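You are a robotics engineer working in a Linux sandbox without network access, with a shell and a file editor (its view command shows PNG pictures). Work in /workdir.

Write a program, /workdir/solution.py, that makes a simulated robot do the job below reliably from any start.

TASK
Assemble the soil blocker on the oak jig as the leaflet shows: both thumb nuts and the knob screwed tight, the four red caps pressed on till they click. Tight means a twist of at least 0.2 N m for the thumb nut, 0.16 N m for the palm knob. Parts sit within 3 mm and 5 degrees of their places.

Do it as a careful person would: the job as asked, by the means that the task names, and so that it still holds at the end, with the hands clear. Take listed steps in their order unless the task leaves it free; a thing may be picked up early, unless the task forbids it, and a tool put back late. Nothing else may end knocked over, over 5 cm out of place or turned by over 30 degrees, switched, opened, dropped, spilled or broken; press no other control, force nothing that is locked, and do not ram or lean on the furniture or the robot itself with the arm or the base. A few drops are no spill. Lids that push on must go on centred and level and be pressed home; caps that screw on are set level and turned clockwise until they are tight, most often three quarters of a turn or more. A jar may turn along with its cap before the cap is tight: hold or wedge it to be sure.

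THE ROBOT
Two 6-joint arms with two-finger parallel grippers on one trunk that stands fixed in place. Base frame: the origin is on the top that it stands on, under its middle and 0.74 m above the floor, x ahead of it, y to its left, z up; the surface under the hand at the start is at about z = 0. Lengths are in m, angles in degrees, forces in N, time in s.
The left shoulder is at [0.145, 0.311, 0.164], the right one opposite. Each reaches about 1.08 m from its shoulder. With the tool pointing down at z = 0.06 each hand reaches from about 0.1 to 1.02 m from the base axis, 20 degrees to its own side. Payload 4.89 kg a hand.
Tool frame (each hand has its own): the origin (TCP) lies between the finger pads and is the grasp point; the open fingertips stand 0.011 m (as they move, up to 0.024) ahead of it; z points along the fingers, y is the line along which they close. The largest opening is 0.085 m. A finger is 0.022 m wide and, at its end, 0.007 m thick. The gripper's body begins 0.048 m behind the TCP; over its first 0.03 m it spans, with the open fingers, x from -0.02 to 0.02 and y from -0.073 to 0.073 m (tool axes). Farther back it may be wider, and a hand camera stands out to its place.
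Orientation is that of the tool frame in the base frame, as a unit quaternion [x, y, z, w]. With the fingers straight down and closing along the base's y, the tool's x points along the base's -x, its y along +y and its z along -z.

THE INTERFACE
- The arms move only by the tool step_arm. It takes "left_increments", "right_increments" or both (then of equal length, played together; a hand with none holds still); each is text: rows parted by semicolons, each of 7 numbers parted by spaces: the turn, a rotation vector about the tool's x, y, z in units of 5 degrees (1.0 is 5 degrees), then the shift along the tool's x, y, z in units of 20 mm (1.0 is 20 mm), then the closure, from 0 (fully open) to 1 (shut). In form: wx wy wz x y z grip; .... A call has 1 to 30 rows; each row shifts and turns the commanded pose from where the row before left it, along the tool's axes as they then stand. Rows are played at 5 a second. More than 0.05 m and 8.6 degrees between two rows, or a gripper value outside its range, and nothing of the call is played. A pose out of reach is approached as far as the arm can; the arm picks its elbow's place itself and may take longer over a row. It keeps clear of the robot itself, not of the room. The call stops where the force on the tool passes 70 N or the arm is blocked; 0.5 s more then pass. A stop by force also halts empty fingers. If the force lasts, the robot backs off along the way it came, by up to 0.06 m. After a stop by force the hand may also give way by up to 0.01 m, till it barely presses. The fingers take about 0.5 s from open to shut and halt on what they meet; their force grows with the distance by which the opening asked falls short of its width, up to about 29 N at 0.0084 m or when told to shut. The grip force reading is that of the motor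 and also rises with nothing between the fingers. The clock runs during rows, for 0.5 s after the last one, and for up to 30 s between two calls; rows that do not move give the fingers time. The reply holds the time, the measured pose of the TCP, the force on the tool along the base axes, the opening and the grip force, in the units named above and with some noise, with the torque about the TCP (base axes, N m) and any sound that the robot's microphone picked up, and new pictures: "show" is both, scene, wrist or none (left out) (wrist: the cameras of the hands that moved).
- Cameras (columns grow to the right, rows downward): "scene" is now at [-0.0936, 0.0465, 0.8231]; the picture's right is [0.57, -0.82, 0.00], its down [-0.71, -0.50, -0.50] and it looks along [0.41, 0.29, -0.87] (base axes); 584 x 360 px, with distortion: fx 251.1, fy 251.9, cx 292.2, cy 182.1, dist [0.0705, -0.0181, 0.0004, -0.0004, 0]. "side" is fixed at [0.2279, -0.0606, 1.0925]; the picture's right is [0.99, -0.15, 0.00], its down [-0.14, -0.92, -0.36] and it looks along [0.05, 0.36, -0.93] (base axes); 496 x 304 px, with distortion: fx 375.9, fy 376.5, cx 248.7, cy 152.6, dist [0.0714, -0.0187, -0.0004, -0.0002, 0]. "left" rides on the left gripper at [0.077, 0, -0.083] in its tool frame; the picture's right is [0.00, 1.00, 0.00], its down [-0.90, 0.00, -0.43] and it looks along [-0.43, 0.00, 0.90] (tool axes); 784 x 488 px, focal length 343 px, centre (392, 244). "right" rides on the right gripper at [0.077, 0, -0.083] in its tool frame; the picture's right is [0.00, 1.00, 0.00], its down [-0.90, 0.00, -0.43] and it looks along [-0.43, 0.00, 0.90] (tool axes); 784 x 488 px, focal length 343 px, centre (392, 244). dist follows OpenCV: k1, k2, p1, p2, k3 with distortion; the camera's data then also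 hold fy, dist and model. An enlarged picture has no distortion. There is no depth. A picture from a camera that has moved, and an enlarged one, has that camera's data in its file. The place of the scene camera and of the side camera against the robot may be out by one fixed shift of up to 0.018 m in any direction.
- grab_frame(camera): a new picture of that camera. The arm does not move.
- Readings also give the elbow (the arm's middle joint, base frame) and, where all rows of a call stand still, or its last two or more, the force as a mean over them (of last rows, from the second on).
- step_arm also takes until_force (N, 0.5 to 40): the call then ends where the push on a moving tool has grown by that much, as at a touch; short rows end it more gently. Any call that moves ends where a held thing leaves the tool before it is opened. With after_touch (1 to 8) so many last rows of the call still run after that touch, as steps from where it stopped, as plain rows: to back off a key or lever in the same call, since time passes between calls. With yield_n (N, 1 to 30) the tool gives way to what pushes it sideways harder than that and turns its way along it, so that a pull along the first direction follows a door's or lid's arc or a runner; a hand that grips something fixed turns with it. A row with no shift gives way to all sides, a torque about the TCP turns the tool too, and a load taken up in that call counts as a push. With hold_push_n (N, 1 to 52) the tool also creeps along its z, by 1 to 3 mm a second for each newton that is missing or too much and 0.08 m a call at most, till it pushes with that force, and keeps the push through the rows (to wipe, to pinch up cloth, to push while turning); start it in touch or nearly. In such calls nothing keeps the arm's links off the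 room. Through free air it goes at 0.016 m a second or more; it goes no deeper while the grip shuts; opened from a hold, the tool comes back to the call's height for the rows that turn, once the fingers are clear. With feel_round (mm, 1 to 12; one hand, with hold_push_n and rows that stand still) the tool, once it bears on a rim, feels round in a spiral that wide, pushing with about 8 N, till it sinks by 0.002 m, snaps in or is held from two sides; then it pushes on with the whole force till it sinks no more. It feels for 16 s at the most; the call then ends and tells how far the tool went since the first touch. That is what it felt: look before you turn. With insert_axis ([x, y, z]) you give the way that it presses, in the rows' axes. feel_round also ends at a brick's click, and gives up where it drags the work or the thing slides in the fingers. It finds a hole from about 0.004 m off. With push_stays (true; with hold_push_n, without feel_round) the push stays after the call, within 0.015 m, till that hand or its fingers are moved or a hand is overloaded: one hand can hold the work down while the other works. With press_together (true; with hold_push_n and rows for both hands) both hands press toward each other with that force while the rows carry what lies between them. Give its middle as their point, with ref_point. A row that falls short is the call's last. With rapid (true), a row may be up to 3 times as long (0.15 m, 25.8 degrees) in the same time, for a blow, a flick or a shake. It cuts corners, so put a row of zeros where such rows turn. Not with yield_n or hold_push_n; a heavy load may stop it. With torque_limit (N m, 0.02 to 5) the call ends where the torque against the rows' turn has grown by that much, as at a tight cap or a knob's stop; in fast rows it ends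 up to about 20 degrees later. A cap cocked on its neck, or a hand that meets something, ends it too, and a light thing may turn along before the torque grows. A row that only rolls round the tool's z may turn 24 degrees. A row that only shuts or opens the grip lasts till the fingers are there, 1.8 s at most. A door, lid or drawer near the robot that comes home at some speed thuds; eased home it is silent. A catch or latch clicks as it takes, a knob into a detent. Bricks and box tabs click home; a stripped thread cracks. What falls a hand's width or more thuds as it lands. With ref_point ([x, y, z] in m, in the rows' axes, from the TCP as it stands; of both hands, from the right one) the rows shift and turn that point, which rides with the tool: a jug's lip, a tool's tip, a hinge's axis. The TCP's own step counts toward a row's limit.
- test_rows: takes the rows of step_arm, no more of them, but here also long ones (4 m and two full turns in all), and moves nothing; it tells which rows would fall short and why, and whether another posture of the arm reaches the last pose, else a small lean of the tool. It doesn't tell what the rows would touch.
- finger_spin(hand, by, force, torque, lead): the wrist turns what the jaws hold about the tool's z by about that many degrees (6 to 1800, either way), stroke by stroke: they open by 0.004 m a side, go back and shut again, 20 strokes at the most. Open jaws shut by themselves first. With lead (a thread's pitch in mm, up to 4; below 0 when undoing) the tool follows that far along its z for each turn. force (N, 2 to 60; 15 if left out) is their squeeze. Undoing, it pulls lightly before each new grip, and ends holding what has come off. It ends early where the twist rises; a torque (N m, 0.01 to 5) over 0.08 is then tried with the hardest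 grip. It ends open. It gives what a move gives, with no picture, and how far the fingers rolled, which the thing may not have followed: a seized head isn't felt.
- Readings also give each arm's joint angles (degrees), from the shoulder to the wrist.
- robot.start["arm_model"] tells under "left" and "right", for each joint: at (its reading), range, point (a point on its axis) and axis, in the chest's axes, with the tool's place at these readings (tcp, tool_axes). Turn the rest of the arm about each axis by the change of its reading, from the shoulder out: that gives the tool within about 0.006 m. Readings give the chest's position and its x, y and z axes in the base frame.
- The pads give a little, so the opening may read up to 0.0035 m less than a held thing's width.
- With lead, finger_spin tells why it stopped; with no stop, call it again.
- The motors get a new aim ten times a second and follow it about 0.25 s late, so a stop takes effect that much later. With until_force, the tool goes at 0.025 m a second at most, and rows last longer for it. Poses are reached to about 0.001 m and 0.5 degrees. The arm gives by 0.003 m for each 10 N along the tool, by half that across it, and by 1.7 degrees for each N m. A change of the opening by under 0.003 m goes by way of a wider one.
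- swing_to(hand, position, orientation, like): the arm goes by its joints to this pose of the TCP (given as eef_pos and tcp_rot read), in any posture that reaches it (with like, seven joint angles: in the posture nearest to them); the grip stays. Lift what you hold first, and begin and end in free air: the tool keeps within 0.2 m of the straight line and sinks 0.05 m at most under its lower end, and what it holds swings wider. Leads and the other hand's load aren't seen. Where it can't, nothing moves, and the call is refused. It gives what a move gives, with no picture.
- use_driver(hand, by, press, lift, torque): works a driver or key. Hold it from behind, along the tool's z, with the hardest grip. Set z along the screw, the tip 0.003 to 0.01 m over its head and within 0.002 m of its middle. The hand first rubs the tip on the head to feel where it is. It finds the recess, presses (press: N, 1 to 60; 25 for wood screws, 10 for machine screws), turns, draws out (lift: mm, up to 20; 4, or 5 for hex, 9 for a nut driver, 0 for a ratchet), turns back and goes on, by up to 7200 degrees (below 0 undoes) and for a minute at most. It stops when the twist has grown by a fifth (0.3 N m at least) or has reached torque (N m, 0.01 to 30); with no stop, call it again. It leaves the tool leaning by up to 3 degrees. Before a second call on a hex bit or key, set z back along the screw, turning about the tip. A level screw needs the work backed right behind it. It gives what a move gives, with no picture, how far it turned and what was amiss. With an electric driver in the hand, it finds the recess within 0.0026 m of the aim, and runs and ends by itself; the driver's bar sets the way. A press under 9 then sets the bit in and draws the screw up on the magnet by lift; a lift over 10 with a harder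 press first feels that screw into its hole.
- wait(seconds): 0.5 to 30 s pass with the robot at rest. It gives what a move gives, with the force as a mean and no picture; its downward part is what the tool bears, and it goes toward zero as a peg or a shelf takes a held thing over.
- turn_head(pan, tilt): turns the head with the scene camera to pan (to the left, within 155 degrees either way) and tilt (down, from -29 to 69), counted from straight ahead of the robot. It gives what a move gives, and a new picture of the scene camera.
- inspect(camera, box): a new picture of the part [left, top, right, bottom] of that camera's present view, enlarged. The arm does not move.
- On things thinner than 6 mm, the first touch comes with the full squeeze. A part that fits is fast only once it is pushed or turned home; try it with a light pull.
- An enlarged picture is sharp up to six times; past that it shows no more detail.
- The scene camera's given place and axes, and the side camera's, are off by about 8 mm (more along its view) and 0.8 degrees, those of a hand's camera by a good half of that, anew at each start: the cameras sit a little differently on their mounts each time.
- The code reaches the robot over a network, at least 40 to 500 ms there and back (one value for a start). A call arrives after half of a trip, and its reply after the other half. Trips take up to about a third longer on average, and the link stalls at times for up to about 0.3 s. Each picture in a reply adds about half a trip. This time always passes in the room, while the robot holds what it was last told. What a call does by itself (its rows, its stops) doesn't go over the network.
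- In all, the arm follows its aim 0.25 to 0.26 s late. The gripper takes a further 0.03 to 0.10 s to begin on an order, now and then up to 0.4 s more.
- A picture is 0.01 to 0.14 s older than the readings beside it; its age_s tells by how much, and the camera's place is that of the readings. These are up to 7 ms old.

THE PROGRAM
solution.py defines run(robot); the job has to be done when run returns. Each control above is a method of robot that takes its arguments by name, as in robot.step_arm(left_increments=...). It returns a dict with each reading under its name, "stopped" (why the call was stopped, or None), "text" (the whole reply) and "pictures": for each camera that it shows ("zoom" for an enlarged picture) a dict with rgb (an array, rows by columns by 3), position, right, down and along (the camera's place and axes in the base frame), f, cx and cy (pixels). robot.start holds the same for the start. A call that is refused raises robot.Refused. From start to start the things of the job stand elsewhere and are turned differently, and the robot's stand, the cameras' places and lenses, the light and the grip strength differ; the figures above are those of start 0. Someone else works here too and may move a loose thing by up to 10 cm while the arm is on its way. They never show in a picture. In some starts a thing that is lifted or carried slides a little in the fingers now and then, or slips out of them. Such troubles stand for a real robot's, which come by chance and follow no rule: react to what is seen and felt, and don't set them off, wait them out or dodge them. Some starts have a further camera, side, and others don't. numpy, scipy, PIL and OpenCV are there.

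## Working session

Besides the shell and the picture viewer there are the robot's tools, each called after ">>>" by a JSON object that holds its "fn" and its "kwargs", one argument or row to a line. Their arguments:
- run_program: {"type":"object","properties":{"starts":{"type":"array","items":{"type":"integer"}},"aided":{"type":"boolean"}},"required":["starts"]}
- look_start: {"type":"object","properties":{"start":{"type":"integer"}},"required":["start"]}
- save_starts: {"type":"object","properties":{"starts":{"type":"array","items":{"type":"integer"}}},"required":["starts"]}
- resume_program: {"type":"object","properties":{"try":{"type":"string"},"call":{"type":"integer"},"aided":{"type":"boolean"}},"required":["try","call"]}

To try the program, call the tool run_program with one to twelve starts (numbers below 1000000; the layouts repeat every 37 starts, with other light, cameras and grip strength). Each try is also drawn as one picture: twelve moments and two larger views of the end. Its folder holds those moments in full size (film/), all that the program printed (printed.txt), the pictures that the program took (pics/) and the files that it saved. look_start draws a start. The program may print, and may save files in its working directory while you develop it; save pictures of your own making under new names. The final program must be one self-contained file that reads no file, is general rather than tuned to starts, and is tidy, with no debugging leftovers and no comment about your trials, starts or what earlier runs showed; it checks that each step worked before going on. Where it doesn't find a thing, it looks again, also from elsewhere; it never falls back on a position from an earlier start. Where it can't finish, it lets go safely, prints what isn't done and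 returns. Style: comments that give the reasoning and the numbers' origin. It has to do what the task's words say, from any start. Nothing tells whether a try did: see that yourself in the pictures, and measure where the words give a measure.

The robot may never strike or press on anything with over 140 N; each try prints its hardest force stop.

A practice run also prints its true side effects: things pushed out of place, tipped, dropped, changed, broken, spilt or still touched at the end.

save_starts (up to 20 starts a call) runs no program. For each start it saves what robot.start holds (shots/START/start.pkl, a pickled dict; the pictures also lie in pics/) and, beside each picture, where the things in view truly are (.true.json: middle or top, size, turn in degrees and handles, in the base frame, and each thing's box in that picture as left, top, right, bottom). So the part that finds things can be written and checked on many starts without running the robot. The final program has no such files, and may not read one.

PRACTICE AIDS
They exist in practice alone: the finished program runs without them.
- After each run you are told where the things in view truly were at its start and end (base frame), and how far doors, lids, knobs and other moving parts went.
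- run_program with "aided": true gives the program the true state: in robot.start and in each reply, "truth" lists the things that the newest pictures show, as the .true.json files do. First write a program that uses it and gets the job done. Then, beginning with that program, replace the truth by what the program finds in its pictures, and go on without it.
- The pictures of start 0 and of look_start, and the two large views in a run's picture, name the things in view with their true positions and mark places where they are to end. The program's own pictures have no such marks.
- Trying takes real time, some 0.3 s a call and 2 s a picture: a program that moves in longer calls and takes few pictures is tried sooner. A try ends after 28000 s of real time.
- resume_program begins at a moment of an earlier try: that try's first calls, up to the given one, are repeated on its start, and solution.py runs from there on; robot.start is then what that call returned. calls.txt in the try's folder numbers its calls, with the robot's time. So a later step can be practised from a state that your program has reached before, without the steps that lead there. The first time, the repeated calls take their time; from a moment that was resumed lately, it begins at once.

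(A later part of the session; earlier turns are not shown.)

```bash
cd /workdir; cat src/0_head.py src/a_geometry.py src/b_shapes.py src/c_camera.py
```

```text
import functools
import itertools
from dataclasses import dataclass

import cv2
import numpy as np
from scipy import ndimage
from scipy.optimize import least_squares
from scipy.spatial import ConvexHull
from scipy.spatial.distance import cdist
from scipy.spatial.transform import Rotation as Rot


# ---------------------------------------------------------------- geometry
UP = np.array([0.0, 0.0, 1.0])
ARM_BASE = np.array([0.06, 0.42, 0.164])  # where the left arm's first two axes meet


def spin(angle):
    """Rotation matrix of a turn about the vertical (radians)."""
    return Rot.from_rotvec(angle * UP).as_matrix()


def down(yaw, lean=0.0):
    """Tool axes with the fingers down (degrees).

    At yaw 0 the fingers close along the base's y and the camera is on the
    robot's side. A positive lean moves the wrist away from the camera's side.
    """
    return spin(np.radians(yaw)) @ Rot.from_euler("y", 180 + lean, degrees=True).as_matrix()


def angles(axes):
    """Yaw, roll and lean of the tool, in degrees, as down() counts them."""
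    return np.degrees([np.arctan2(-axes[0, 1], axes[1, 1]), np.arcsin(np.clip(axes[2, 1], -1, 1)),
                       np.arctan2(axes[2, 0], -axes[2, 2])])


def turn_between(a, b):
    """Rotation vector, in the base's axes, that takes axes a to axes b."""
    return Rot.from_matrix(b @ a.T).as_rotvec()


def wrap(angle, period):
    """The angle of least size that equals this one, given a symmetry period."""
    return (angle + period / 2) % period - period / 2


def unit(v):
    return v / np.maximum(np.linalg.norm(v, axis=-1, keepdims=True), 1e-12)


class Pose:
    """Place p and axes R of a tool or part. A part's z is its upright axis."""

    def __init__(self, p, R=None):
        self.p = np.array(p, float)
        self.R = np.eye(3) if R is None else np.array(R, float)

    def __matmul__(self, other):
        return Pose(self.p + self.R @ other.p, self.R @ other.R)

    def inv(self):
        return Pose(-self.R.T @ self.p, self.R.T)

    def at(self, *point):
        return self.p + self.R @ np.array(point, float)

    def carry(self, points):
        """Points of this frame, in the frame that the pose is given in."""
        return self.p + points @ self.R.T

    def shifted(self, by):
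        return Pose(self.p + by, self.R)

    def at_height(self, z):
        return Pose([self.p[0], self.p[1], z], self.R)

    def turned(self, centre, turn):
        """The pose after the rotation matrix `turn` about a point."""
        return Pose(centre + turn @ (self.p - centre), turn @ self.R)

    @property
    def yaw(self):
        return np.arctan2(self.R[1, 0], self.R[0, 0])

    @property
    def tilt(self):
        return np.degrees(np.arccos(np.clip(self.R[2, 2], -1, 1)))


def between(a, b, t):
    """A tool pose on the way from a to b. The yaw never goes round by the
    back, where the wrist has its stop."""
    mix = (1 - t) * angles(a.R) + t * angles(b.R)
    return Pose(a.p + t * (b.p - a.p),
                Rot.from_euler("ZXY", mix, degrees=True).as_matrix() @ down(0))


def line(start, goal, step, turn=7.0):
    """Tool poses along a straight move that starts and ends gently."""
    rows = max(np.linalg.norm(goal.p - start.p) / step,
               np.linalg.norm(angles(goal.R) - angles(start.R)) / turn)
    speed = np.ones(int(np.ceil(rows)) + 2 if rows > 1 else 1)
    speed[[0, -1]] *= 0.4
    return [between(start, goal, t) for t in np.cumsum(speed) / speed.sum()]


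# ------------------------------------------------------------------ shapes
# Sizes in this section are in mm. They were measured on the parts in enlarged
# pictures and by touch. A part's origin is the middle of its foot, x its length.
MM = 0.001
PITCH = 51.25                                # of the posts, cells and rod holes
CELLS = PITCH * np.array([1.5, 0.5, -0.5, -1.5])
STUD = 120.0                                 # from the mould's middle to a stud
FULL_OPEN = 0.085
BORDER, HOLE, RIDGE = range(3)               # kinds of edge


def block(length, width, low, high, x=0.0, y=0.0):
    """Corners of a box."""
    return np.array(list(itertools.product((x - length / 2, x + length / 2),
                                           (y - width / 2, y + width / 2), (low, high))))


def turned(*profile, x=0.0):
    """Corners of a round piece with this profile of (height, radius)."""
    angles = np.linspace(0, 2 * np.pi, 32, endpoint=False)
    return np.array([(x + r * np.cos(a), r * np.sin(a), z) for z, r in profile for a in angles])


def edge(a, b, face, other_face, outward, kind, spacing):
    """Samples along an edge: place, extent, its two faces, outward, kind."""
    count = max(1, round(np.linalg.norm(b - a) / spacing))
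    places = a + (np.arange(count)[:, None] + 0.5) / count * (b - a)
    return np.c_[places, np.tile([*(b - a) / count, *face, *other_face, *outward, kind], (count, 1))]


def hole(corners, face=UP):
    """The rim of a hole in a flat face."""
    corners = corners * MM
    return np.vstack([edge(a, b, face, face, unit(corners.mean(0) - (a + b) / 2), HOLE, 0.003)
                      for a, b in zip(corners, np.roll(corners, 1, 0))])


def bore(radius, z, x=0.0, face=UP):
    return hole(turned((z, radius), x=x)[::2], face)


def ridge(a, b):
    """The bright top of a thin wall."""
    a, b = np.array(a) * MM, np.array(b) * MM
    return edge(a, b, UP, UP, unit(np.cross(b - a, UP)), RIDGE, 0.003)


class Solid:
    """A convex piece."""

    def __init__(self, corners):
        self.hull = ConvexHull(corners * MM)
        self.planes = np.unique(self.hull.equations.round(6), axis=0)

    def edges(self, spacing):
        hull, found = self.hull, []
        for i, (facet, neighbours) in enumerate(zip(hull.simplices, hull.neighbors)):
            for k, j in enumerate(neighbours):
                n, m = hull.equations[[i, j], :3]
                if i < j and n @ m < 0.9999:
                    found.append(edge(*hull.points[np.delete(facet, k)], n, m, unit(n + m),
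                                      BORDER, spacing))
        return np.vstack(found)

    def skin(self, spacing):
        """Points all over the surface."""
        found = []
        for corners in self.hull.points[self.hull.simplices]:
            n = int(np.linalg.norm(corners - np.roll(corners, 1, 0), axis=1).max() / spacing) + 1
            shares = [(i, j, n - i - j) for i in range(n + 1) for j in range(n + 1 - i)]
            found.append(np.array(shares) / n @ corners)
        found = np.vstack(found)
        return found[np.unique(np.round(found / spacing * 1.5), axis=0, return_index=True)[1]]

    def gap(self, points):
        """About how far the points are outside; below zero inside."""
        return (points @ self.planes[:, :3].T + self.planes[:, 3]).max(-1)

    def cut(self, points, ways, margin=0.0):
        """Where the lines from the points along `ways` enter and leave the piece."""
        here = points @ self.planes[:, :3].T + self.planes[:, 3] - margin
        rise = ways @ self.planes[:, :3].T
        crossing = -here / np.where(abs(rise) < 1e-12, 1e-12, rise)
        return (np.where(rise < -1e-12, crossing, -np.inf).max(-1),
                np.where(rise < -1e-12, np.inf, crossing).min(-1))

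    def hides(self, points, eye):
        """Whether the piece lies between the eye and each point."""
        enters, leaves = self.cut(points, eye - points)
        return np.maximum(enters, 0) < np.minimum(leaves, 1)


class Shape:
    """What a part looks like: convex pieces, and marks on their faces.

    Seen from above it shows best at the height `level`, and looks the same
    after a turn by `period` degrees (0 for any). `tint` weighs the log colour
    so that the part is higher than anything round it; a part that has one is
    fitted by its outline in that signal alone. `bulk` are pieces that take up
    room but show no dependable edge.
    """

    def __init__(self, name, level, period, pieces, marks=(), bulk=(), tint=None, spacing=3.0):
        self.name, self.level, self.period = name, level * MM, period
        self.tint = None if tint is None else np.array(tint, np.float32)
        self.solids = [Solid(corners) for corners in (*pieces, *bulk)]
        self.samples = np.vstack([s.edges(spacing * MM) for s in self.solids[:len(pieces)]]
                                 + list(marks))
        self.corners = np.vstack([s.hull.points for s in self.solids])
        self.middle = (self.corners.min(0) + self.corners.max(0)) / 2
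        self.size = np.ptp(self.corners, axis=0).max()
        self.skin = np.vstack([s.skin(np.clip(self.size / 30, 0.003, 0.02)) for s in self.solids])

    def edges_from(self, eye):
        """Places, extents, outward directions and kinds of the edges in sight."""
        place, _, n, m, _, kind = np.split(self.samples, [3, 6, 9, 12, 15], axis=1)
        first, second = (((eye - place) * face).sum(1) > 0 for face in (n, m))
        crease = ((n * m).sum(1) < 0.6) & (self.tint is None)  # over 53 degrees
        seen = self.samples[(first != second) | first & second & (crease | (kind[:, 0] != BORDER))]
        lifted = seen[:, :3] + 0.0002 * (seen[:, 6:9] + seen[:, 9:12])
        seen = seen[~np.any([s.hides(lifted, eye) for s in self.solids], axis=0)]
        return seen[:, :3], seen[:, 3:6], seen[:, 12:15], seen[:, 15]


RED, DARK = (1, -1, 0), (-0.6, -0.3, 0.2)
ROD_TIP = ((138, 3.95), (141.3, 2))
JIG = Shape("jig", 66, 180, [block(272, 90, 0, 20)]
            + [np.r_[block(47.5, 47.5, 20, 61, x), block(40, 40, 61, 66, x)] for x in CELLS],
            [hole(block(15, 15, 66, 66, x)[[0, 2, 6, 4]]) for x in CELLS], spacing=8)
MOULD = Shape("mould", 75, 180, [block(30, 24, 82, 85, x) for x in (-119, 119)]
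              + [turned((85, 3), (103, 3), (105, 2), x=x) for x in (-STUD, STUD)],
              [ridge((-101, y, 75), (101, y, 75)) for y in (-26.05, 26.05)]
              + [ridge((x, -24, 75), (x, 24, 75)) for x in (-102.9, -PITCH, 0, PITCH, 102.9)],
              bulk=[block(208, 54, 0, 75)], spacing=4)
EJECTOR = Shape("ejector", 12, 90, [block(46.5, 46.5, 10, 12), turned((12, 3.95), *ROD_TIP)],
                bulk=[block(12, 12, 0, 10)])
ROD = Shape("rod", 141, 0, [turned((132, 3.95), *ROD_TIP)], [bore(2, 141.3)], spacing=2)
GUIDE_BAR = Shape("guide bar", 10, 180, [block(268, 24, 0, 10)],
                  [bore(r, z, x, face) for z, face in ((10, UP), (0, -UP))
                   for x, r in [(x, 5) for x in CELLS] + [(-STUD, 3.8), (STUD, 3.8)]], spacing=5)
PRESS_BAR = Shape("press bar", 10, 180, [block(190, 24, 0, 10), turned((10, 3.9), (22, 3.9))],
                  [bore(5, z, x, face) for z, face in ((10, UP), (0, -UP)) for x in CELLS], spacing=8)
NUT = Shape("thumb nut", 14, 0, [turned((0, 12.15), (0.6, 12.75), (13.4, 12.75), (14, 12.15))],
            [bore(r, z, face=face) for z, face in ((14, UP), (0, -UP)) for r in (3.5, 12.15)])
SPRING = Shape("spring", 65, 0, [turned((0.5, 6.85), (65.5, 6.85))], tint=DARK)
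CAP = Shape("cap", 12, 0, [turned((0, 7.9), (12.4, 7.9), (15, 5))], tint=RED, spacing=2)
KNOB = Shape("knob", 42, 0, [turned((0, 11.5), (23.5, 11.5)), turned((23.5, 11.5), (29.6, 18)),
                             turned((29.6, 20.75), (42.3, 20.75), (45, 14), (46, 5))], tint=DARK)
# The wooden stands: of the small parts, from the caps' middle; of the ejectors; of the bars.
TRAY = Shape("tray", 8, 360, [block(279, 119, 0, 8, x=28.5)]
             + [block(7, 7, 8, 38, x, y) for x in (85.5, 142.5) for y in (-32, 32)])
RACK = Shape("rack", 16, 90, [block(150, 150, 0, 16)])
TRESTLE = Shape("trestle", 14, 180, [block(100, 12, 0, 8)] + [block(12, 110, 0, 14, x) for x in (-51, 51)])

SEEN = 0.55  # a true fit mostly has a quality of 0.7 and more, a chance one under 0.4
FAINT = 0.3  # bright steel that mirrors the wood round it shows less


class Thing:
    """A shape at a pose."""

    def __init__(self, shape, pose):
        self.shape, self.pose = shape, pose
        self.sure = SEEN  # the quality of fit that shows it to be there

    @property
    def middle(self):
        return self.pose.at(*self.shape.middle)

    @property
    def corners(self):
        return self.pose.carry(self.shape.corners)

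    @property
    def skin(self):
        return self.pose.carry(self.shape.skin)

    def gap(self, points):
        local = self.pose.inv().carry(points)
        return np.min([piece.gap(local) for piece in self.shape.solids], axis=0)

    def hides(self, points, eye):
        local = self.pose.inv()
        return np.any([piece.hides(local.carry(points), local.carry(eye))
                       for piece in self.shape.solids], axis=0)


# The leaflet's easel leans on the wall at the back right of the work.
EASEL = Thing(Shape("easel", 0, 0, [np.r_[block(190, 430, 0, 0), block(90, 430, 290, 290, x=50)]], spacing=50),
              Pose([0.645, -0.043, 0]))


def fingertip(opening):
    """How far the tips stand ahead of the TCP (m): 12 mm open, 25 mm shut, on an arc."""
    return np.sqrt(0.0575 ** 2 - (opening / 2 - 0.0057) ** 2) - 0.032


@functools.lru_cache(maxsize=None)
def fingers(opening):
    """Pads, finger backs and links in the tool frame, as pictures of the hand show them."""
    tip, pad = fingertip(opening) / MM, opening / 2 / MM
    side = [block(22, 8, tip - 39, tip, y=pad + 4.3),
            np.r_[block(16, 6, tip - 8, tip - 8, y=pad + 11),
                  block(28, 10, tip - 50, tip - 38, y=pad + 10)],
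            np.r_[block(30, 30, tip - 50, tip - 42, y=pad + 17),
                  block(38, 58 + pad / 7, -74 - pad / 2, -63, y=37 + pad / 14)]]
    return [Solid(corners * [1, sign, 1]) for corners in side for sign in (1, -1)]


# The palm, the barrel, the box on its side, and the camera with its bracket.
HAND_BODY = [Solid(corners) for corners in (
    np.r_[block(24, 50, -50, -48), block(24, 84, -104, -80)], turned((-200, 38), (-104, 38)),
    block(24, 34, -120, -84, x=-42),
    np.array([(x, y, z) for x, z in ((38, -125), (38, -117), (64, -95), (89, -84), (99, -105), (76, -116))
              for y in (-17, 17)]))]


# ------------------------------------------------------------------ camera
# The hand camera in the tool frame, from the robot's data sheet.
CAMERA = Pose([0.0769, 0.0, -0.0827],
              np.array([[0, 1, 0], [-0.9025, 0, -0.4307], [-0.4307, 0, 0.9025]]).T)
PICTURE, FOCAL_LENGTH = np.array([784.0, 488.0]), 343.0


def mount_pose(mount):
    return Pose(mount[3:], Rot.from_rotvec(mount[:3]).as_matrix())


class View:
    """A hand-camera picture, with the mount's error taken out of its pose."""

    def __init__(self, picture, opening, mount):
        u, _, vt = np.linalg.svd(np.array([picture[k] for k in ("right", "down", "along")]).T)
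        self.given = Pose(picture["position"], u @ vt)
        self.tool = self.given @ CAMERA.inv()
        self.fingers = fingers(round(opening, 3))
        self.set_mount(mount)
        self.f = picture["f"]
        self.c = np.array([picture["cx"], picture["cy"]]) - 0.5  # to array indices
        self.rgb = np.ascontiguousarray(picture["rgb"])
        # Log brightness makes an edge's strength independent of the lighting;
        # the offset keeps the grain in dark places from counting as edges.
        self.levels = [np.log(self.rgb.astype(np.float32) + 12)]
        for _ in range(4):
            self.levels.append(cv2.pyrDown(self.levels[-1]))

    def set_mount(self, mount):
        pose = self.given @ mount_pose(mount)
        self.p, self.R = pose.p, pose.R

    def depth(self, points):
        return (points - self.p) @ self.R[:, 2]

    def project(self, points):
        d = (points - self.p) @ self.R
        return self.c + self.f * d[..., :2] / np.maximum(d[..., 2:], 1e-4)

    def ray(self, pixels):
        n = (pixels - self.c) / self.f
        return unit(np.concatenate([n, np.ones_like(n[..., :1])], -1) @ self.R.T)

    def inside(self, pixels, margin=4):
        rows, columns = self.rgb.shape[:2]
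        u, v = pixels[..., 0], pixels[..., 1]
        return (u > margin) & (u < columns - 1 - margin) & (v > margin) & (v < rows - 1 - margin)

    def shows(self, points):
        """Which points are in the picture and not behind a finger."""
        local = self.tool.inv()
        seen = self.inside(self.project(points))
        for piece in self.fingers:
            seen &= ~piece.hides(local.carry(points), local.carry(self.p))
        return seen

    def covered(self, things=()):
        """A mask of the pixels that show the fingers or one of the things."""
        mask = np.zeros(self.rgb.shape[:2], np.uint8)
        for pose, solids in [(self.tool, self.fingers)] + [(t.pose, t.shape.solids) for t in things]:
            for piece in solids:
                corners = pose.carry(piece.hull.points)
                depth = self.depth(corners)[:, None] - 0.01
                ahead = depth[:, 0] > 0
                if ahead.any():  # what is behind the lens is cut off
                    share = depth[ahead, None] / (depth[ahead, None] - depth[~ahead])
                    cuts = corners[ahead, None] + share * (corners[~ahead] - corners[ahead, None])
                    outline = self.project(np.vstack([corners[ahead], *cuts])).astype(np.int32)
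                    cv2.fillConvexPoly(mask, cv2.convexHull(outline), 1)
        return mask

    def on_fingers(self, pixels):
        """Which of a 2-D array of pixels show the fingers."""
        q = np.clip(pixels, -10, 5000).astype(np.float32)
        return cv2.remap(self.covered(), q[..., 0], q[..., 1], cv2.INTER_NEAREST) > 0

    def sample(self, pixels, level=0):
        """Log colour at a 2-D array of pixels; each level is twice as blurred."""
        q = np.clip(pixels / 2 ** level, -10, 5000).astype(np.float32)
        return cv2.remap(self.levels[level], q[..., 0], q[..., 1], cv2.INTER_LINEAR,
                         borderMode=cv2.BORDER_REPLICATE)


def calibrate_mount(views):
    """Find how the camera sits on the hand: (turn, shift) in its own axes.

    Rays to one speck of wood grain from two poses meet only if the mount is
    right, so their miss is minimised over all matched specks. Returns the
    mount and the places of the specks that agree with it.
    """
    sift = cv2.SIFT_create(nfeatures=2500, contrastThreshold=0.01, enable_precise_upscale=True)
    specks = []
    for view in views:
        grey = cv2.cvtColor(view.rgb, cv2.COLOR_RGB2GRAY)
        mask = np.full(grey.shape, 255, np.uint8)
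        mask[295:, :300] = mask[295:, 485:] = 0  # the open fingers
        keys, marks = sift.detectAndCompute(grey, mask)
        pixels = np.array([k.pt for k in keys])
        specks.append((unit(np.c_[(pixels - view.c) / view.f, np.ones(len(keys))]), marks))
    pairs = []
    for i, j in itertools.combinations(range(len(views)), 2):
        for a, b in cv2.BFMatcher().knnMatch(specks[i][1], specks[j][1], k=2):
            if a.distance < 0.75 * b.distance:
                pairs.append([i, j, *specks[i][0][a.queryIdx], *specks[j][0][a.trainIdx]])
    pairs = np.array(pairs)
    axes = np.array([v.given.R for v in views])
    places = np.array([v.given.p for v in views])

    def rays(mount, which, local):
        k = which.astype(int)
        turned = local @ Rot.from_rotvec(mount[:3]).as_matrix().T
        return places[k] + axes[k] @ mount[3:], np.einsum("nij,nj->ni", axes[k], turned)

    def meet(mount):
        p, a = rays(mount, pairs[:, 0], pairs[:, 2:5])
        q, b = rays(mount, pairs[:, 1], pairs[:, 5:8])
        n = np.cross(a, b)
        sine = np.maximum(np.linalg.norm(n, axis=1), 1e-6)
        s, t = ((np.cross(q - p, d) * n).sum(1) / sine ** 2 for d in (b, a))
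        miss = ((q - p) * n).sum(1) / sine / np.hypot(s, t) * views[0].f
        return miss, p + s[:, None] * a, sine

    # An uncorrected mount misses by under 15 px; the work lies near the bench.
    mount = np.zeros(6)
    miss, points, sine = meet(mount)
    pairs = pairs[(abs(miss) < 15) & (sine > 0.1) & (abs(points[:, 2] - 0.1) < 0.18)]
    for scale in (4.0, 1.5, 0.4):
        mount = least_squares(lambda m: meet(m)[0], mount, loss="cauchy", f_scale=scale,
                              x_scale=1e-3).x
    miss, points, _ = meet(mount)
    return mount, points[abs(miss) < 0.7]
```

```bash
cd /workdir; cat src/d_fit.py src/e_scan.py
```

```text
# ----------------------------------------------------------------- fitting
def match_edges(shape, pose, view, reach, among):
    """Look across each of the shape's edges, up to `reach` (m), for it in the picture.

    Returns the edge points, the normals of the planes of sight through what
    was found, how clear each find is (0 for none), the size of a pixel there
    and how long a piece of edge each point stands for, as it is seen.
    """
    points, along, outward, kind = shape.edges_from(pose.inv().carry(view.p))
    points, along, outward = pose.carry(points), along @ pose.R.T, outward @ pose.R.T
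    seen = view.shows(points)
    for thing in among:
        seen[seen] = ~thing.hides(points[seen], view.p)
    points, along, outward, kind = points[seen], along[seen], outward[seen], kind[seen]
    if not len(points):
        return points, points, kind, kind, kind
    pixel = view.depth(points) / view.f
    spots = view.project(points)
    tangent = view.project(points + along / 2) - view.project(points - along / 2)
    length, tangent = np.linalg.norm(tangent, axis=1) * pixel, unit(tangent)
    normal = tangent[:, ::-1] * [-1, 1]
    normal *= np.sign(((view.project(points + 1e-4 * outward) - spots) * normal).sum(1))[:, None]
    # A wide search uses a blurred picture, where fine texture is gone.
    span = max(reach / np.median(pixel), 2.0)
    level = int(np.clip(np.log2(span / 3), 0, 4))
    step = 2 ** level / 2
    offsets = step * np.arange(-int(span / step) - 6, int(span / step) + 7)
    line = spots[:, None] + offsets[:, None] * normal[:, None]
    profile = sum(view.sample(line + k * step * tangent[:, None], level) for k in (-3, 0, 3)) / 3
    # Scaled so that a sharp step reads as its height in log colour.
    slope = ndimage.gaussian_filter1d(profile, 2, axis=1, order=1) * 6
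    contrast = np.sqrt((slope ** 2).mean(2)) if shape.tint is None else -slope @ shape.tint
    width = max(2.0, 0.0006 / np.median(pixel) / step)  # a wall's top is 1.3 mm wide
    contrast[kind == RIDGE] = -3 * width ** 2 * ndimage.gaussian_filter1d(
        profile[kind == RIDGE].mean(2), width, axis=1, order=2)
    peak = np.zeros(contrast.shape, bool)
    peak[:, 1:-1] = (contrast[:, 1:-1] >= contrast[:, :-2]) & (contrast[:, 1:-1] > contrast[:, 2:])
    appeal = np.sqrt(contrast.clip(0)) * peak * (abs(offsets) <= span) * np.exp(-(offsets / span) ** 2)
    rows, best = np.arange(len(points)), appeal.argmax(1).clip(1, len(offsets) - 2)
    a, b, c = (contrast[rows, best + k] for k in (-1, 0, 1))
    shift = offsets[best] + step * ((a - c) / np.minimum(2 * (a - 2 * b + c), -1e-9)).clip(-1, 1)
    found = spots + shift[:, None] * normal
    planes = unit(np.cross(view.ray(found), view.ray(found + tangent)))
    # Wood grain reaches a contrast of about 0.05, a part's edge 0.2 and more.
    clear = np.clip((b - 0.04) / 0.12, 0, 1) * (appeal[rows, best] > 0)
    return points, planes, clear, pixel, length


def fit(shape, pose, views, slack, reach=0.004, frame=None, among=()):
    """Move the shape until its edges lie on those in the pictures.

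    `slack` is how far off the pose may be along and about the axes of `frame`
    (mm, degrees; by default upright at the shape's middle). The things `among`
    may hide some of it. Returns the pose and its quality: the share of the
    edges in sight that the pictures confirm, or nan if it is out of sight.
    """
    middle = pose.at(*shape.middle)
    frame = frame or Pose(middle)
    among = [thing for thing in among if thing.gap(middle[None])[0] < shape.size / 2 + 0.06]
    freedom = np.kron(np.eye(2), frame.R) * np.r_[np.array(slack[:3]) * MM, np.radians(slack[3:])]
    start, amount = pose, np.zeros(6)
    reaches = [reach] * 2 + [r for r in (0.004, 0.002, 0.001, 0.001, 0.0006) if r <= reach]
    for reach in reaches:
        matches = [match_edges(shape, pose, view, reach, among) for view in views]
        eyes = np.vstack([np.tile(view.p, (len(m[0]), 1)) for view, m in zip(views, matches)])
        points, planes, clear, pixel, length = (np.concatenate(column) for column in zip(*matches))
        if len(points) < 12:
            return start, np.nan
        points = pose.inv().carry(points)
        noise = np.maximum(0.4 * pixel, max(0.0002, reach / 4))
        for _ in range(4):
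            placed = pose.carry(points)
            miss = ((placed - eyes) * planes).sum(1)
            pivot = frame.p + freedom[:3] @ amount
            slope = np.c_[planes, np.cross(placed - pivot, planes)] @ freedom
            # Neighbouring samples err alike, so all together count as 30.
            weight = clear / (noise ** 2 + miss ** 2) * 30 * length / length.sum()
            amount -= np.linalg.solve(slope.T * weight @ slope + np.eye(6),
                                      slope.T @ (weight * miss) + amount)
            shift, turn = np.split(freedom @ amount, 2)
            pose = start.turned(frame.p, Rot.from_rotvec(turn).as_matrix()).shifted(shift)
    miss = ((pose.carry(points) - eyes) * planes).sum(1)
    return pose, np.average(clear * (abs(miss) < np.maximum(pixel, 0.0004)), weights=length)


# --------------------------------------------------------------- searching
BENCH = np.array([(0.03, 0.72), (-0.15, 0.72)])  # the part of it that is searched: x, y
VOXEL = 0.003
SPACE = (*(np.ptp(BENCH, axis=1) / VOXEL).astype(int), 70)  # voxels, up to the rods' tips
# Weights of the log colour that pass 1 where it is too grey, too dark, too red
# or too yellow for wood. Shadows and grain stay under half of that.
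NOT_WOOD = np.array([(-4.5, 0, 4.5), (-1, -0.5, 0.33), (2, -2, 0), (-1.7, 5, -3.3)], np.float32)
MARGIN = np.ones((9, 9))  # pixels round a known thing that may still be part of it


def directions(vectors, shape):
    """Edge directions as complex numbers. Without a tint it is not known which
    side is brighter, so the angle is doubled to make opposite ones agree."""
    z = vectors[..., 0] + 1j * vectors[..., 1]
    return z if shape.tint is not None else z * z / np.maximum(abs(z), 1e-9)


def level_off(edges):
    """Edge strengths that are near 1 for a part's edge and near 0 for wood grain."""
    return edges * abs(edges) / (abs(edges) ** 2 + 0.048 ** 2)


def edge_map(shape, views, area, height, cell):
    """Edges in a level plane over `area`, averaged over the views.

    Edges that really are at this height fall together; others smear out.
    """
    x, y = np.meshgrid(*(np.arange(low, high, cell, dtype=np.float32) for low, high in area),
                       indexing="ij")
    points = np.dstack([x, y, np.full_like(x, height)])
    total, count = np.zeros(x.shape, np.complex64), np.zeros(x.shape, np.float32)
    for view in views:
        pixels = view.project(points)
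        seen = view.inside(pixels) & ~view.on_fingers(pixels)
        if not seen.any():
            continue
        blur = np.log2(cell * view.f / np.median(view.depth(points[seen])))
        colour = cv2.GaussianBlur(view.sample(pixels, int(np.clip(blur, 0, 4))), (0, 0), 0.7)
        signal = colour if shape.tint is None else -(colour @ shape.tint)[..., None]
        total += seen * level_off(directions(np.stack(np.gradient(signal, axis=(0, 1)), -1), shape).mean(-1))
        count += seen
    return points, total / np.maximum(count, 2)


def scan(shape, lie, views, area, keep):
    """The `keep` likeliest poses in `area`, for a part that lies like the pose
    `lie` but for a shift along the bench and a turn about the vertical."""
    upright = lie.tilt < 1
    middle = lie.at(*shape.middle)
    height = lie.p[2] + shape.level if upright else middle[2]
    cell = np.clip(shape.size / 130, 0.001, 0.002)
    border = shape.size / 2 + 0.01
    points, edges = edge_map(shape, views, [(a - border, b + border) for a, b in area], height, cell)
    places, _, outward, _ = shape.edges_from(lie.inv().carry(middle + UP))
    places, outward = lie.carry(places) - middle * [1, 1, 0], outward @ lie.R.T
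    near = abs(places[:, 2] - height) < (0.004 if upright else 0.015)
    places, outward = places[near], unit(outward[near, :2])
    half = int(np.linalg.norm(places[:, :2], axis=1).max() / cell) + 2
    period = np.radians(shape.period if upright else 360)
    channels = [cv2.GaussianBlur(part.astype(np.float32), (0, 0), 0.8) for part in (edges.real, edges.imag)]
    best, best_yaw = np.full(edges.shape, -1.0), np.zeros(edges.shape)
    # Steps of the turn that move the part's far end by a cell and a half.
    for yaw in np.arange(0, max(period, 1e-6), 1.5 / half):
        turn = spin(yaw)[:2, :2]
        stencil = np.zeros((2 * half + 1, 2 * half + 1), np.complex64)
        cells = np.round(places[:, :2] @ turn.T / cell).astype(int) + half
        np.add.at(stencil, tuple(cells.T), directions(outward @ turn.T, shape) / len(cells))
        score = sum(cv2.filter2D(channel, -1, part.copy(), borderType=cv2.BORDER_CONSTANT)
                    for channel, part in zip(channels, (stencil.real, stencil.imag)))
        best_yaw[score > best] = yaw
        best = np.maximum(best, score)
    inner = int(border / cell)
    best[:inner] = best[-inner:] = best[:, :inner] = best[:, -inner:] = -1
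    peaks = np.argwhere((best == cv2.dilate(best, np.ones((13, 13)))) & (best > 0.08))
    peaks = sorted(map(tuple, peaks), key=lambda k: -best[k])[:keep]
    centred = lie.shifted(-middle * [1, 1, 0])
    return [(best[k], Pose(points[k] * [1, 1, 0], spin(best_yaw[k])) @ centred) for k in peaks]


class Streaks:
    """Straight edges in several views, at four degrees of blur."""

    def __init__(self, views):
        self.views, self.fields = views, []
        for view in views:
            colour = cv2.GaussianBlur(view.levels[0], (0, 0), 0.8)
            edges = level_off(directions(np.stack(np.gradient(colour, axis=(1, 0)), -1), ROD).mean(-1))
            edges *= 1 - cv2.dilate(view.covered(), MARGIN)
            self.fields.append([np.dstack([edges.real, edges.imag]).astype(np.float32)])
            for _ in range(3):
                self.fields[-1].append(cv2.pyrDown(self.fields[-1][-1]))

    def merit(self, middles, ways, length, radius, blur):
        """How well the views show both sides of rods with these middles and directions."""
        middle, way = (np.broadcast_to(a, middles.shape).reshape(-1, 1, 3) for a in (middles, ways))
        points, total = middle + length * np.linspace(-0.5, 0.5, 9)[:, None] * way, 0
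        for view, field in zip(self.views, self.fields):
            level = int(np.clip(np.log2(blur * view.f / np.median(abs(view.depth(middle)))), 0, 3))
            across = -directions(unit(view.project(middle + 0.01 * way) - view.project(middle)), ROD)
            beside, sides = radius * unit(np.cross(way, middle - view.p)), []
            for side in (points + beside, points - beside):
                q = (view.project(side) / 2 ** level).clip(-10, 5000).astype(np.float32)
                edges = cv2.remap(field[level], q[..., 0], q[..., 1], cv2.INTER_LINEAR)
                sides.append((edges[..., 0] * across.real + edges[..., 1] * across.imag).mean(1))
            total = total + np.sqrt(np.minimum(*sides).clip(0))
        return total.reshape(middles.shape[:-1])

    def rods(self, lump, bench):
        """The two likeliest ejector's rods through the lump: random ones are moved about till they fit."""
        def merit(middles, ways, blur):
            # The plate holds the rod's middle 13 mm over the bench, unlike a crack in the wood.
            lowest = np.maximum(0.002 + 0.06 * abs(ways[..., 2]), 0.011)
            return self.merit(middles, ways, 0.12, 0.00395, blur) * (middles[..., 2] > bench + lowest)

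        random, count = np.random.default_rng(0), 200
        ways = unit(random.normal(size=(100 * count, 3)))
        middles = random.choice(lump, len(ways)) + random.uniform(0, 0.07, (len(ways), 1)) * ways
        best = np.argsort(-merit(middles, ways, 0.006))[:count]
        for spread in np.geomspace(0.006, 0.0005, 20):
            shift, slide, turn = random.normal(size=(3, 16, count, 3)) * np.linspace(0, spread, 16)[:, None, None]
            middles = middles[best] + shift + 3 * slide[..., :1] * ways[best]
            ways = unit(ways[best] + turn / 0.06)
            merits = merit(middles, ways, spread)
            best = merits.argmax(0), np.arange(count)
        order = np.argsort(-merits[best])
        middles, ways = middles[best][order], ways[best][order]
        second = np.argmax(np.linalg.norm(np.cross(middles - middles[0], ways[0]), axis=1) > 0.012)
        return [(middles[k], ways[k]) for k in {0, second}]

    def ejectors(self, lump, bench):
        """Poses for an ejector, whose steel mirrors the wood so that the lump is only a piece
        of it. Its rod is found first, then its plate's four edges at either end."""
        slides, rolls = np.arange(0.04, 0.095, 0.001), np.radians(np.arange(0, 360, 3))
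        for (middle, way), end in itertools.product(self.rods(lump, bench), (1, -1)):
            axes = Rot.align_vectors([end * way], [UP])[0].as_matrix()
            outward = np.outer(np.cos(rolls), axes[:, 0]) + np.outer(np.sin(rolls), axes[:, 1])
            centres = middle - np.outer(slides, axes[:, 2])
            sides = centres[:, None] + 0.02325 * outward
            merits = self.merit(sides, np.cross(outward, way), 0.04, 0, 0.002)
            merits[sides[..., 2] - 0.02325 * abs(np.cross(outward, way)[:, 2]) < bench - 0.003] = -100
            slide, roll = divmod(merits.reshape(len(slides), 4, -1).sum(1).argmax(), len(rolls) // 4)
            yield Pose(centres[slide] - 0.011 * axes[:, 2], axes @ spin(rolls[roll]))


class Backdrop:
    """The bench as it was first seen, against which a fallen part stands out by its colour."""

    def __init__(self, views, things, height):
        self.height = height
        self.wood = np.median(np.vstack([view.levels[0][view.covered(things) == 0][::20] for view in views])
                              @ NOT_WOOD.T, axis=0)
        seen, odd = np.zeros((2, *SPACE[:2]), np.uint8)
        for view in views:
            seen |= self.layer(1 - view.covered(), view, 0)
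            odd |= self.layer(self.not_wood(view) & (1 - cv2.dilate(view.covered(things), MARGIN)), view, 0)
        odd = cv2.dilate(cv2.morphologyEx(odd, cv2.MORPH_OPEN, np.ones((3, 3))), np.ones((3, 3)))
        row, column = ((ARM_BASE[:2] - BENCH[:, 0]) / VOXEL).astype(int)
        cv2.circle(odd, (int(column), int(row)), int(0.09 / VOXEL), 1, -1)  # the arm's foot mirrors the wood
        self.plain = seen & (1 - odd)

    def plain_under(self, points):
        cells = np.round((points[:, :2] - BENCH[:, 0]) / VOXEL).astype(int)
        return ((cells >= 0) & (cells < SPACE[:2])).all() and self.plain[tuple(cells.T)].all()

    def not_wood(self, view):
        signals = cv2.GaussianBlur(view.levels[0], (0, 0), 0.8) @ NOT_WOOD.T - self.wood
        return cv2.dilate((signals.max(-1) > 1).astype(np.uint8), np.ones((3, 3)))

    def to_picture(self, view, level):
        """The homography from a layer of voxels to the view's pixels."""
        lens = np.array([[view.f, 0, view.c[0]], [0, view.f, view.c[1]], [0, 0, 1]])
        corner = [*BENCH[:, 0], self.height + level * VOXEL] - view.p
        return lens @ view.R.T @ np.c_[[0, VOXEL, 0], [VOXEL, 0, 0], corner]

    def layer(self, mask, view, level):
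        return cv2.warpPerspective(mask, self.to_picture(view, level), SPACE[1::-1],
                                   flags=cv2.INTER_NEAREST | cv2.WARP_INVERSE_MAP)

    def evidence(self, view, things):
        """Where the view ought to show plain wood, 1 if it does and 2 if not; elsewhere 0."""
        free = cv2.warpPerspective(self.plain, self.to_picture(view, 0), view.rgb.shape[1::-1])
        return (free & (1 - cv2.dilate(view.covered(things), MARGIN))) * (1 + self.not_wood(view))

    def lumps(self, views, things):
        """The points of each lump of voxels where the views agree on something unknown."""
        hits, misses = np.zeros((2, *SPACE), np.uint8)
        for view in views:
            evidence = self.evidence(view, things)
            for k in range(SPACE[2]):
                layer = self.layer(evidence, view, k + 0.5)
                hits[..., k] += layer == 2
                misses[..., k] += layer == 1
        filled = (hits >= 2) & (hits >= 4 * misses)
        labels, count = ndimage.label(ndimage.binary_dilation(filled, iterations=2))
        points = [*BENCH[:, 0], self.height + VOXEL / 2] + VOXEL * np.argwhere(filled)
        found = [points[labels[filled] == k + 1] for k in range(count)]
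        # A cap fills about 100 voxels. What floats in the air is a link of the arm.
        return [lump for lump in found if len(lump) >= 30
                and (lump[:, 2].min() < self.height + 0.03 or any(t.gap(lump).min() < 0.015 for t in things))]

    def fill(self, lump, shape, lies, views, things):
        """For each of the lies, the pose near it in which the shape's outline best
        stays within the lump's in all views. Random poses are bred for that."""
        maps = []
        for view in views:
            evidence = self.evidence(view, things)
            outside = cv2.distanceTransform((evidence < 2).astype(np.uint8), cv2.DIST_L2, 3)
            outside *= view.depth(lump.mean(0)) / view.f / MM
            maps.append(np.where(evidence == 0, outside.clip(0, 4), outside.clip(0, 8)).astype(np.float32))
        random, count, found = np.random.default_rng(0), 1500, []
        skin = random.choice(shape.skin, 80) - shape.middle
        for lie in lies:
            turns = Rot.from_rotvec(np.outer(random.uniform(0, 2 * np.pi, count), UP)) * Rot.from_matrix(lie.R)
            middles = random.choice(lump, count) - turns.apply(random.choice(skin, count))
            for spread in np.geomspace(0.012, 0.0005, 20):
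                points = middles[:, None] + skin @ turns.as_matrix().transpose(0, 2, 1)
                clearance = points[..., 2].min(1) - self.height
                rise = np.outer(np.maximum(-clearance, 0), UP)
                points, middles = points + rise[:, None], middles + rise
                cost = 20 * clearance.clip(0)  # things tend to lie low
                for view, costs in zip(views, maps):
                    q = view.project(points).clip(-10, 5000).astype(np.float32)
                    cost += cv2.remap(costs, q[..., 0], q[..., 1], cv2.INTER_NEAREST,
                                      borderValue=4).mean(1) / len(views)
                best = np.repeat(np.argsort(cost)[:count // 10], 10)
                pose = Pose(middles[best[0]], turns[best[0]].as_matrix()) @ Pose(-shape.middle)
                shift, turn = spread * random.normal(size=(2, count, 3)) * random.uniform(size=(count, 1))
                middles, turns = middles[best] + shift, Rot.from_rotvec(3 * turn / shape.size) * turns[best]
            found.append(pose)
        return found
```

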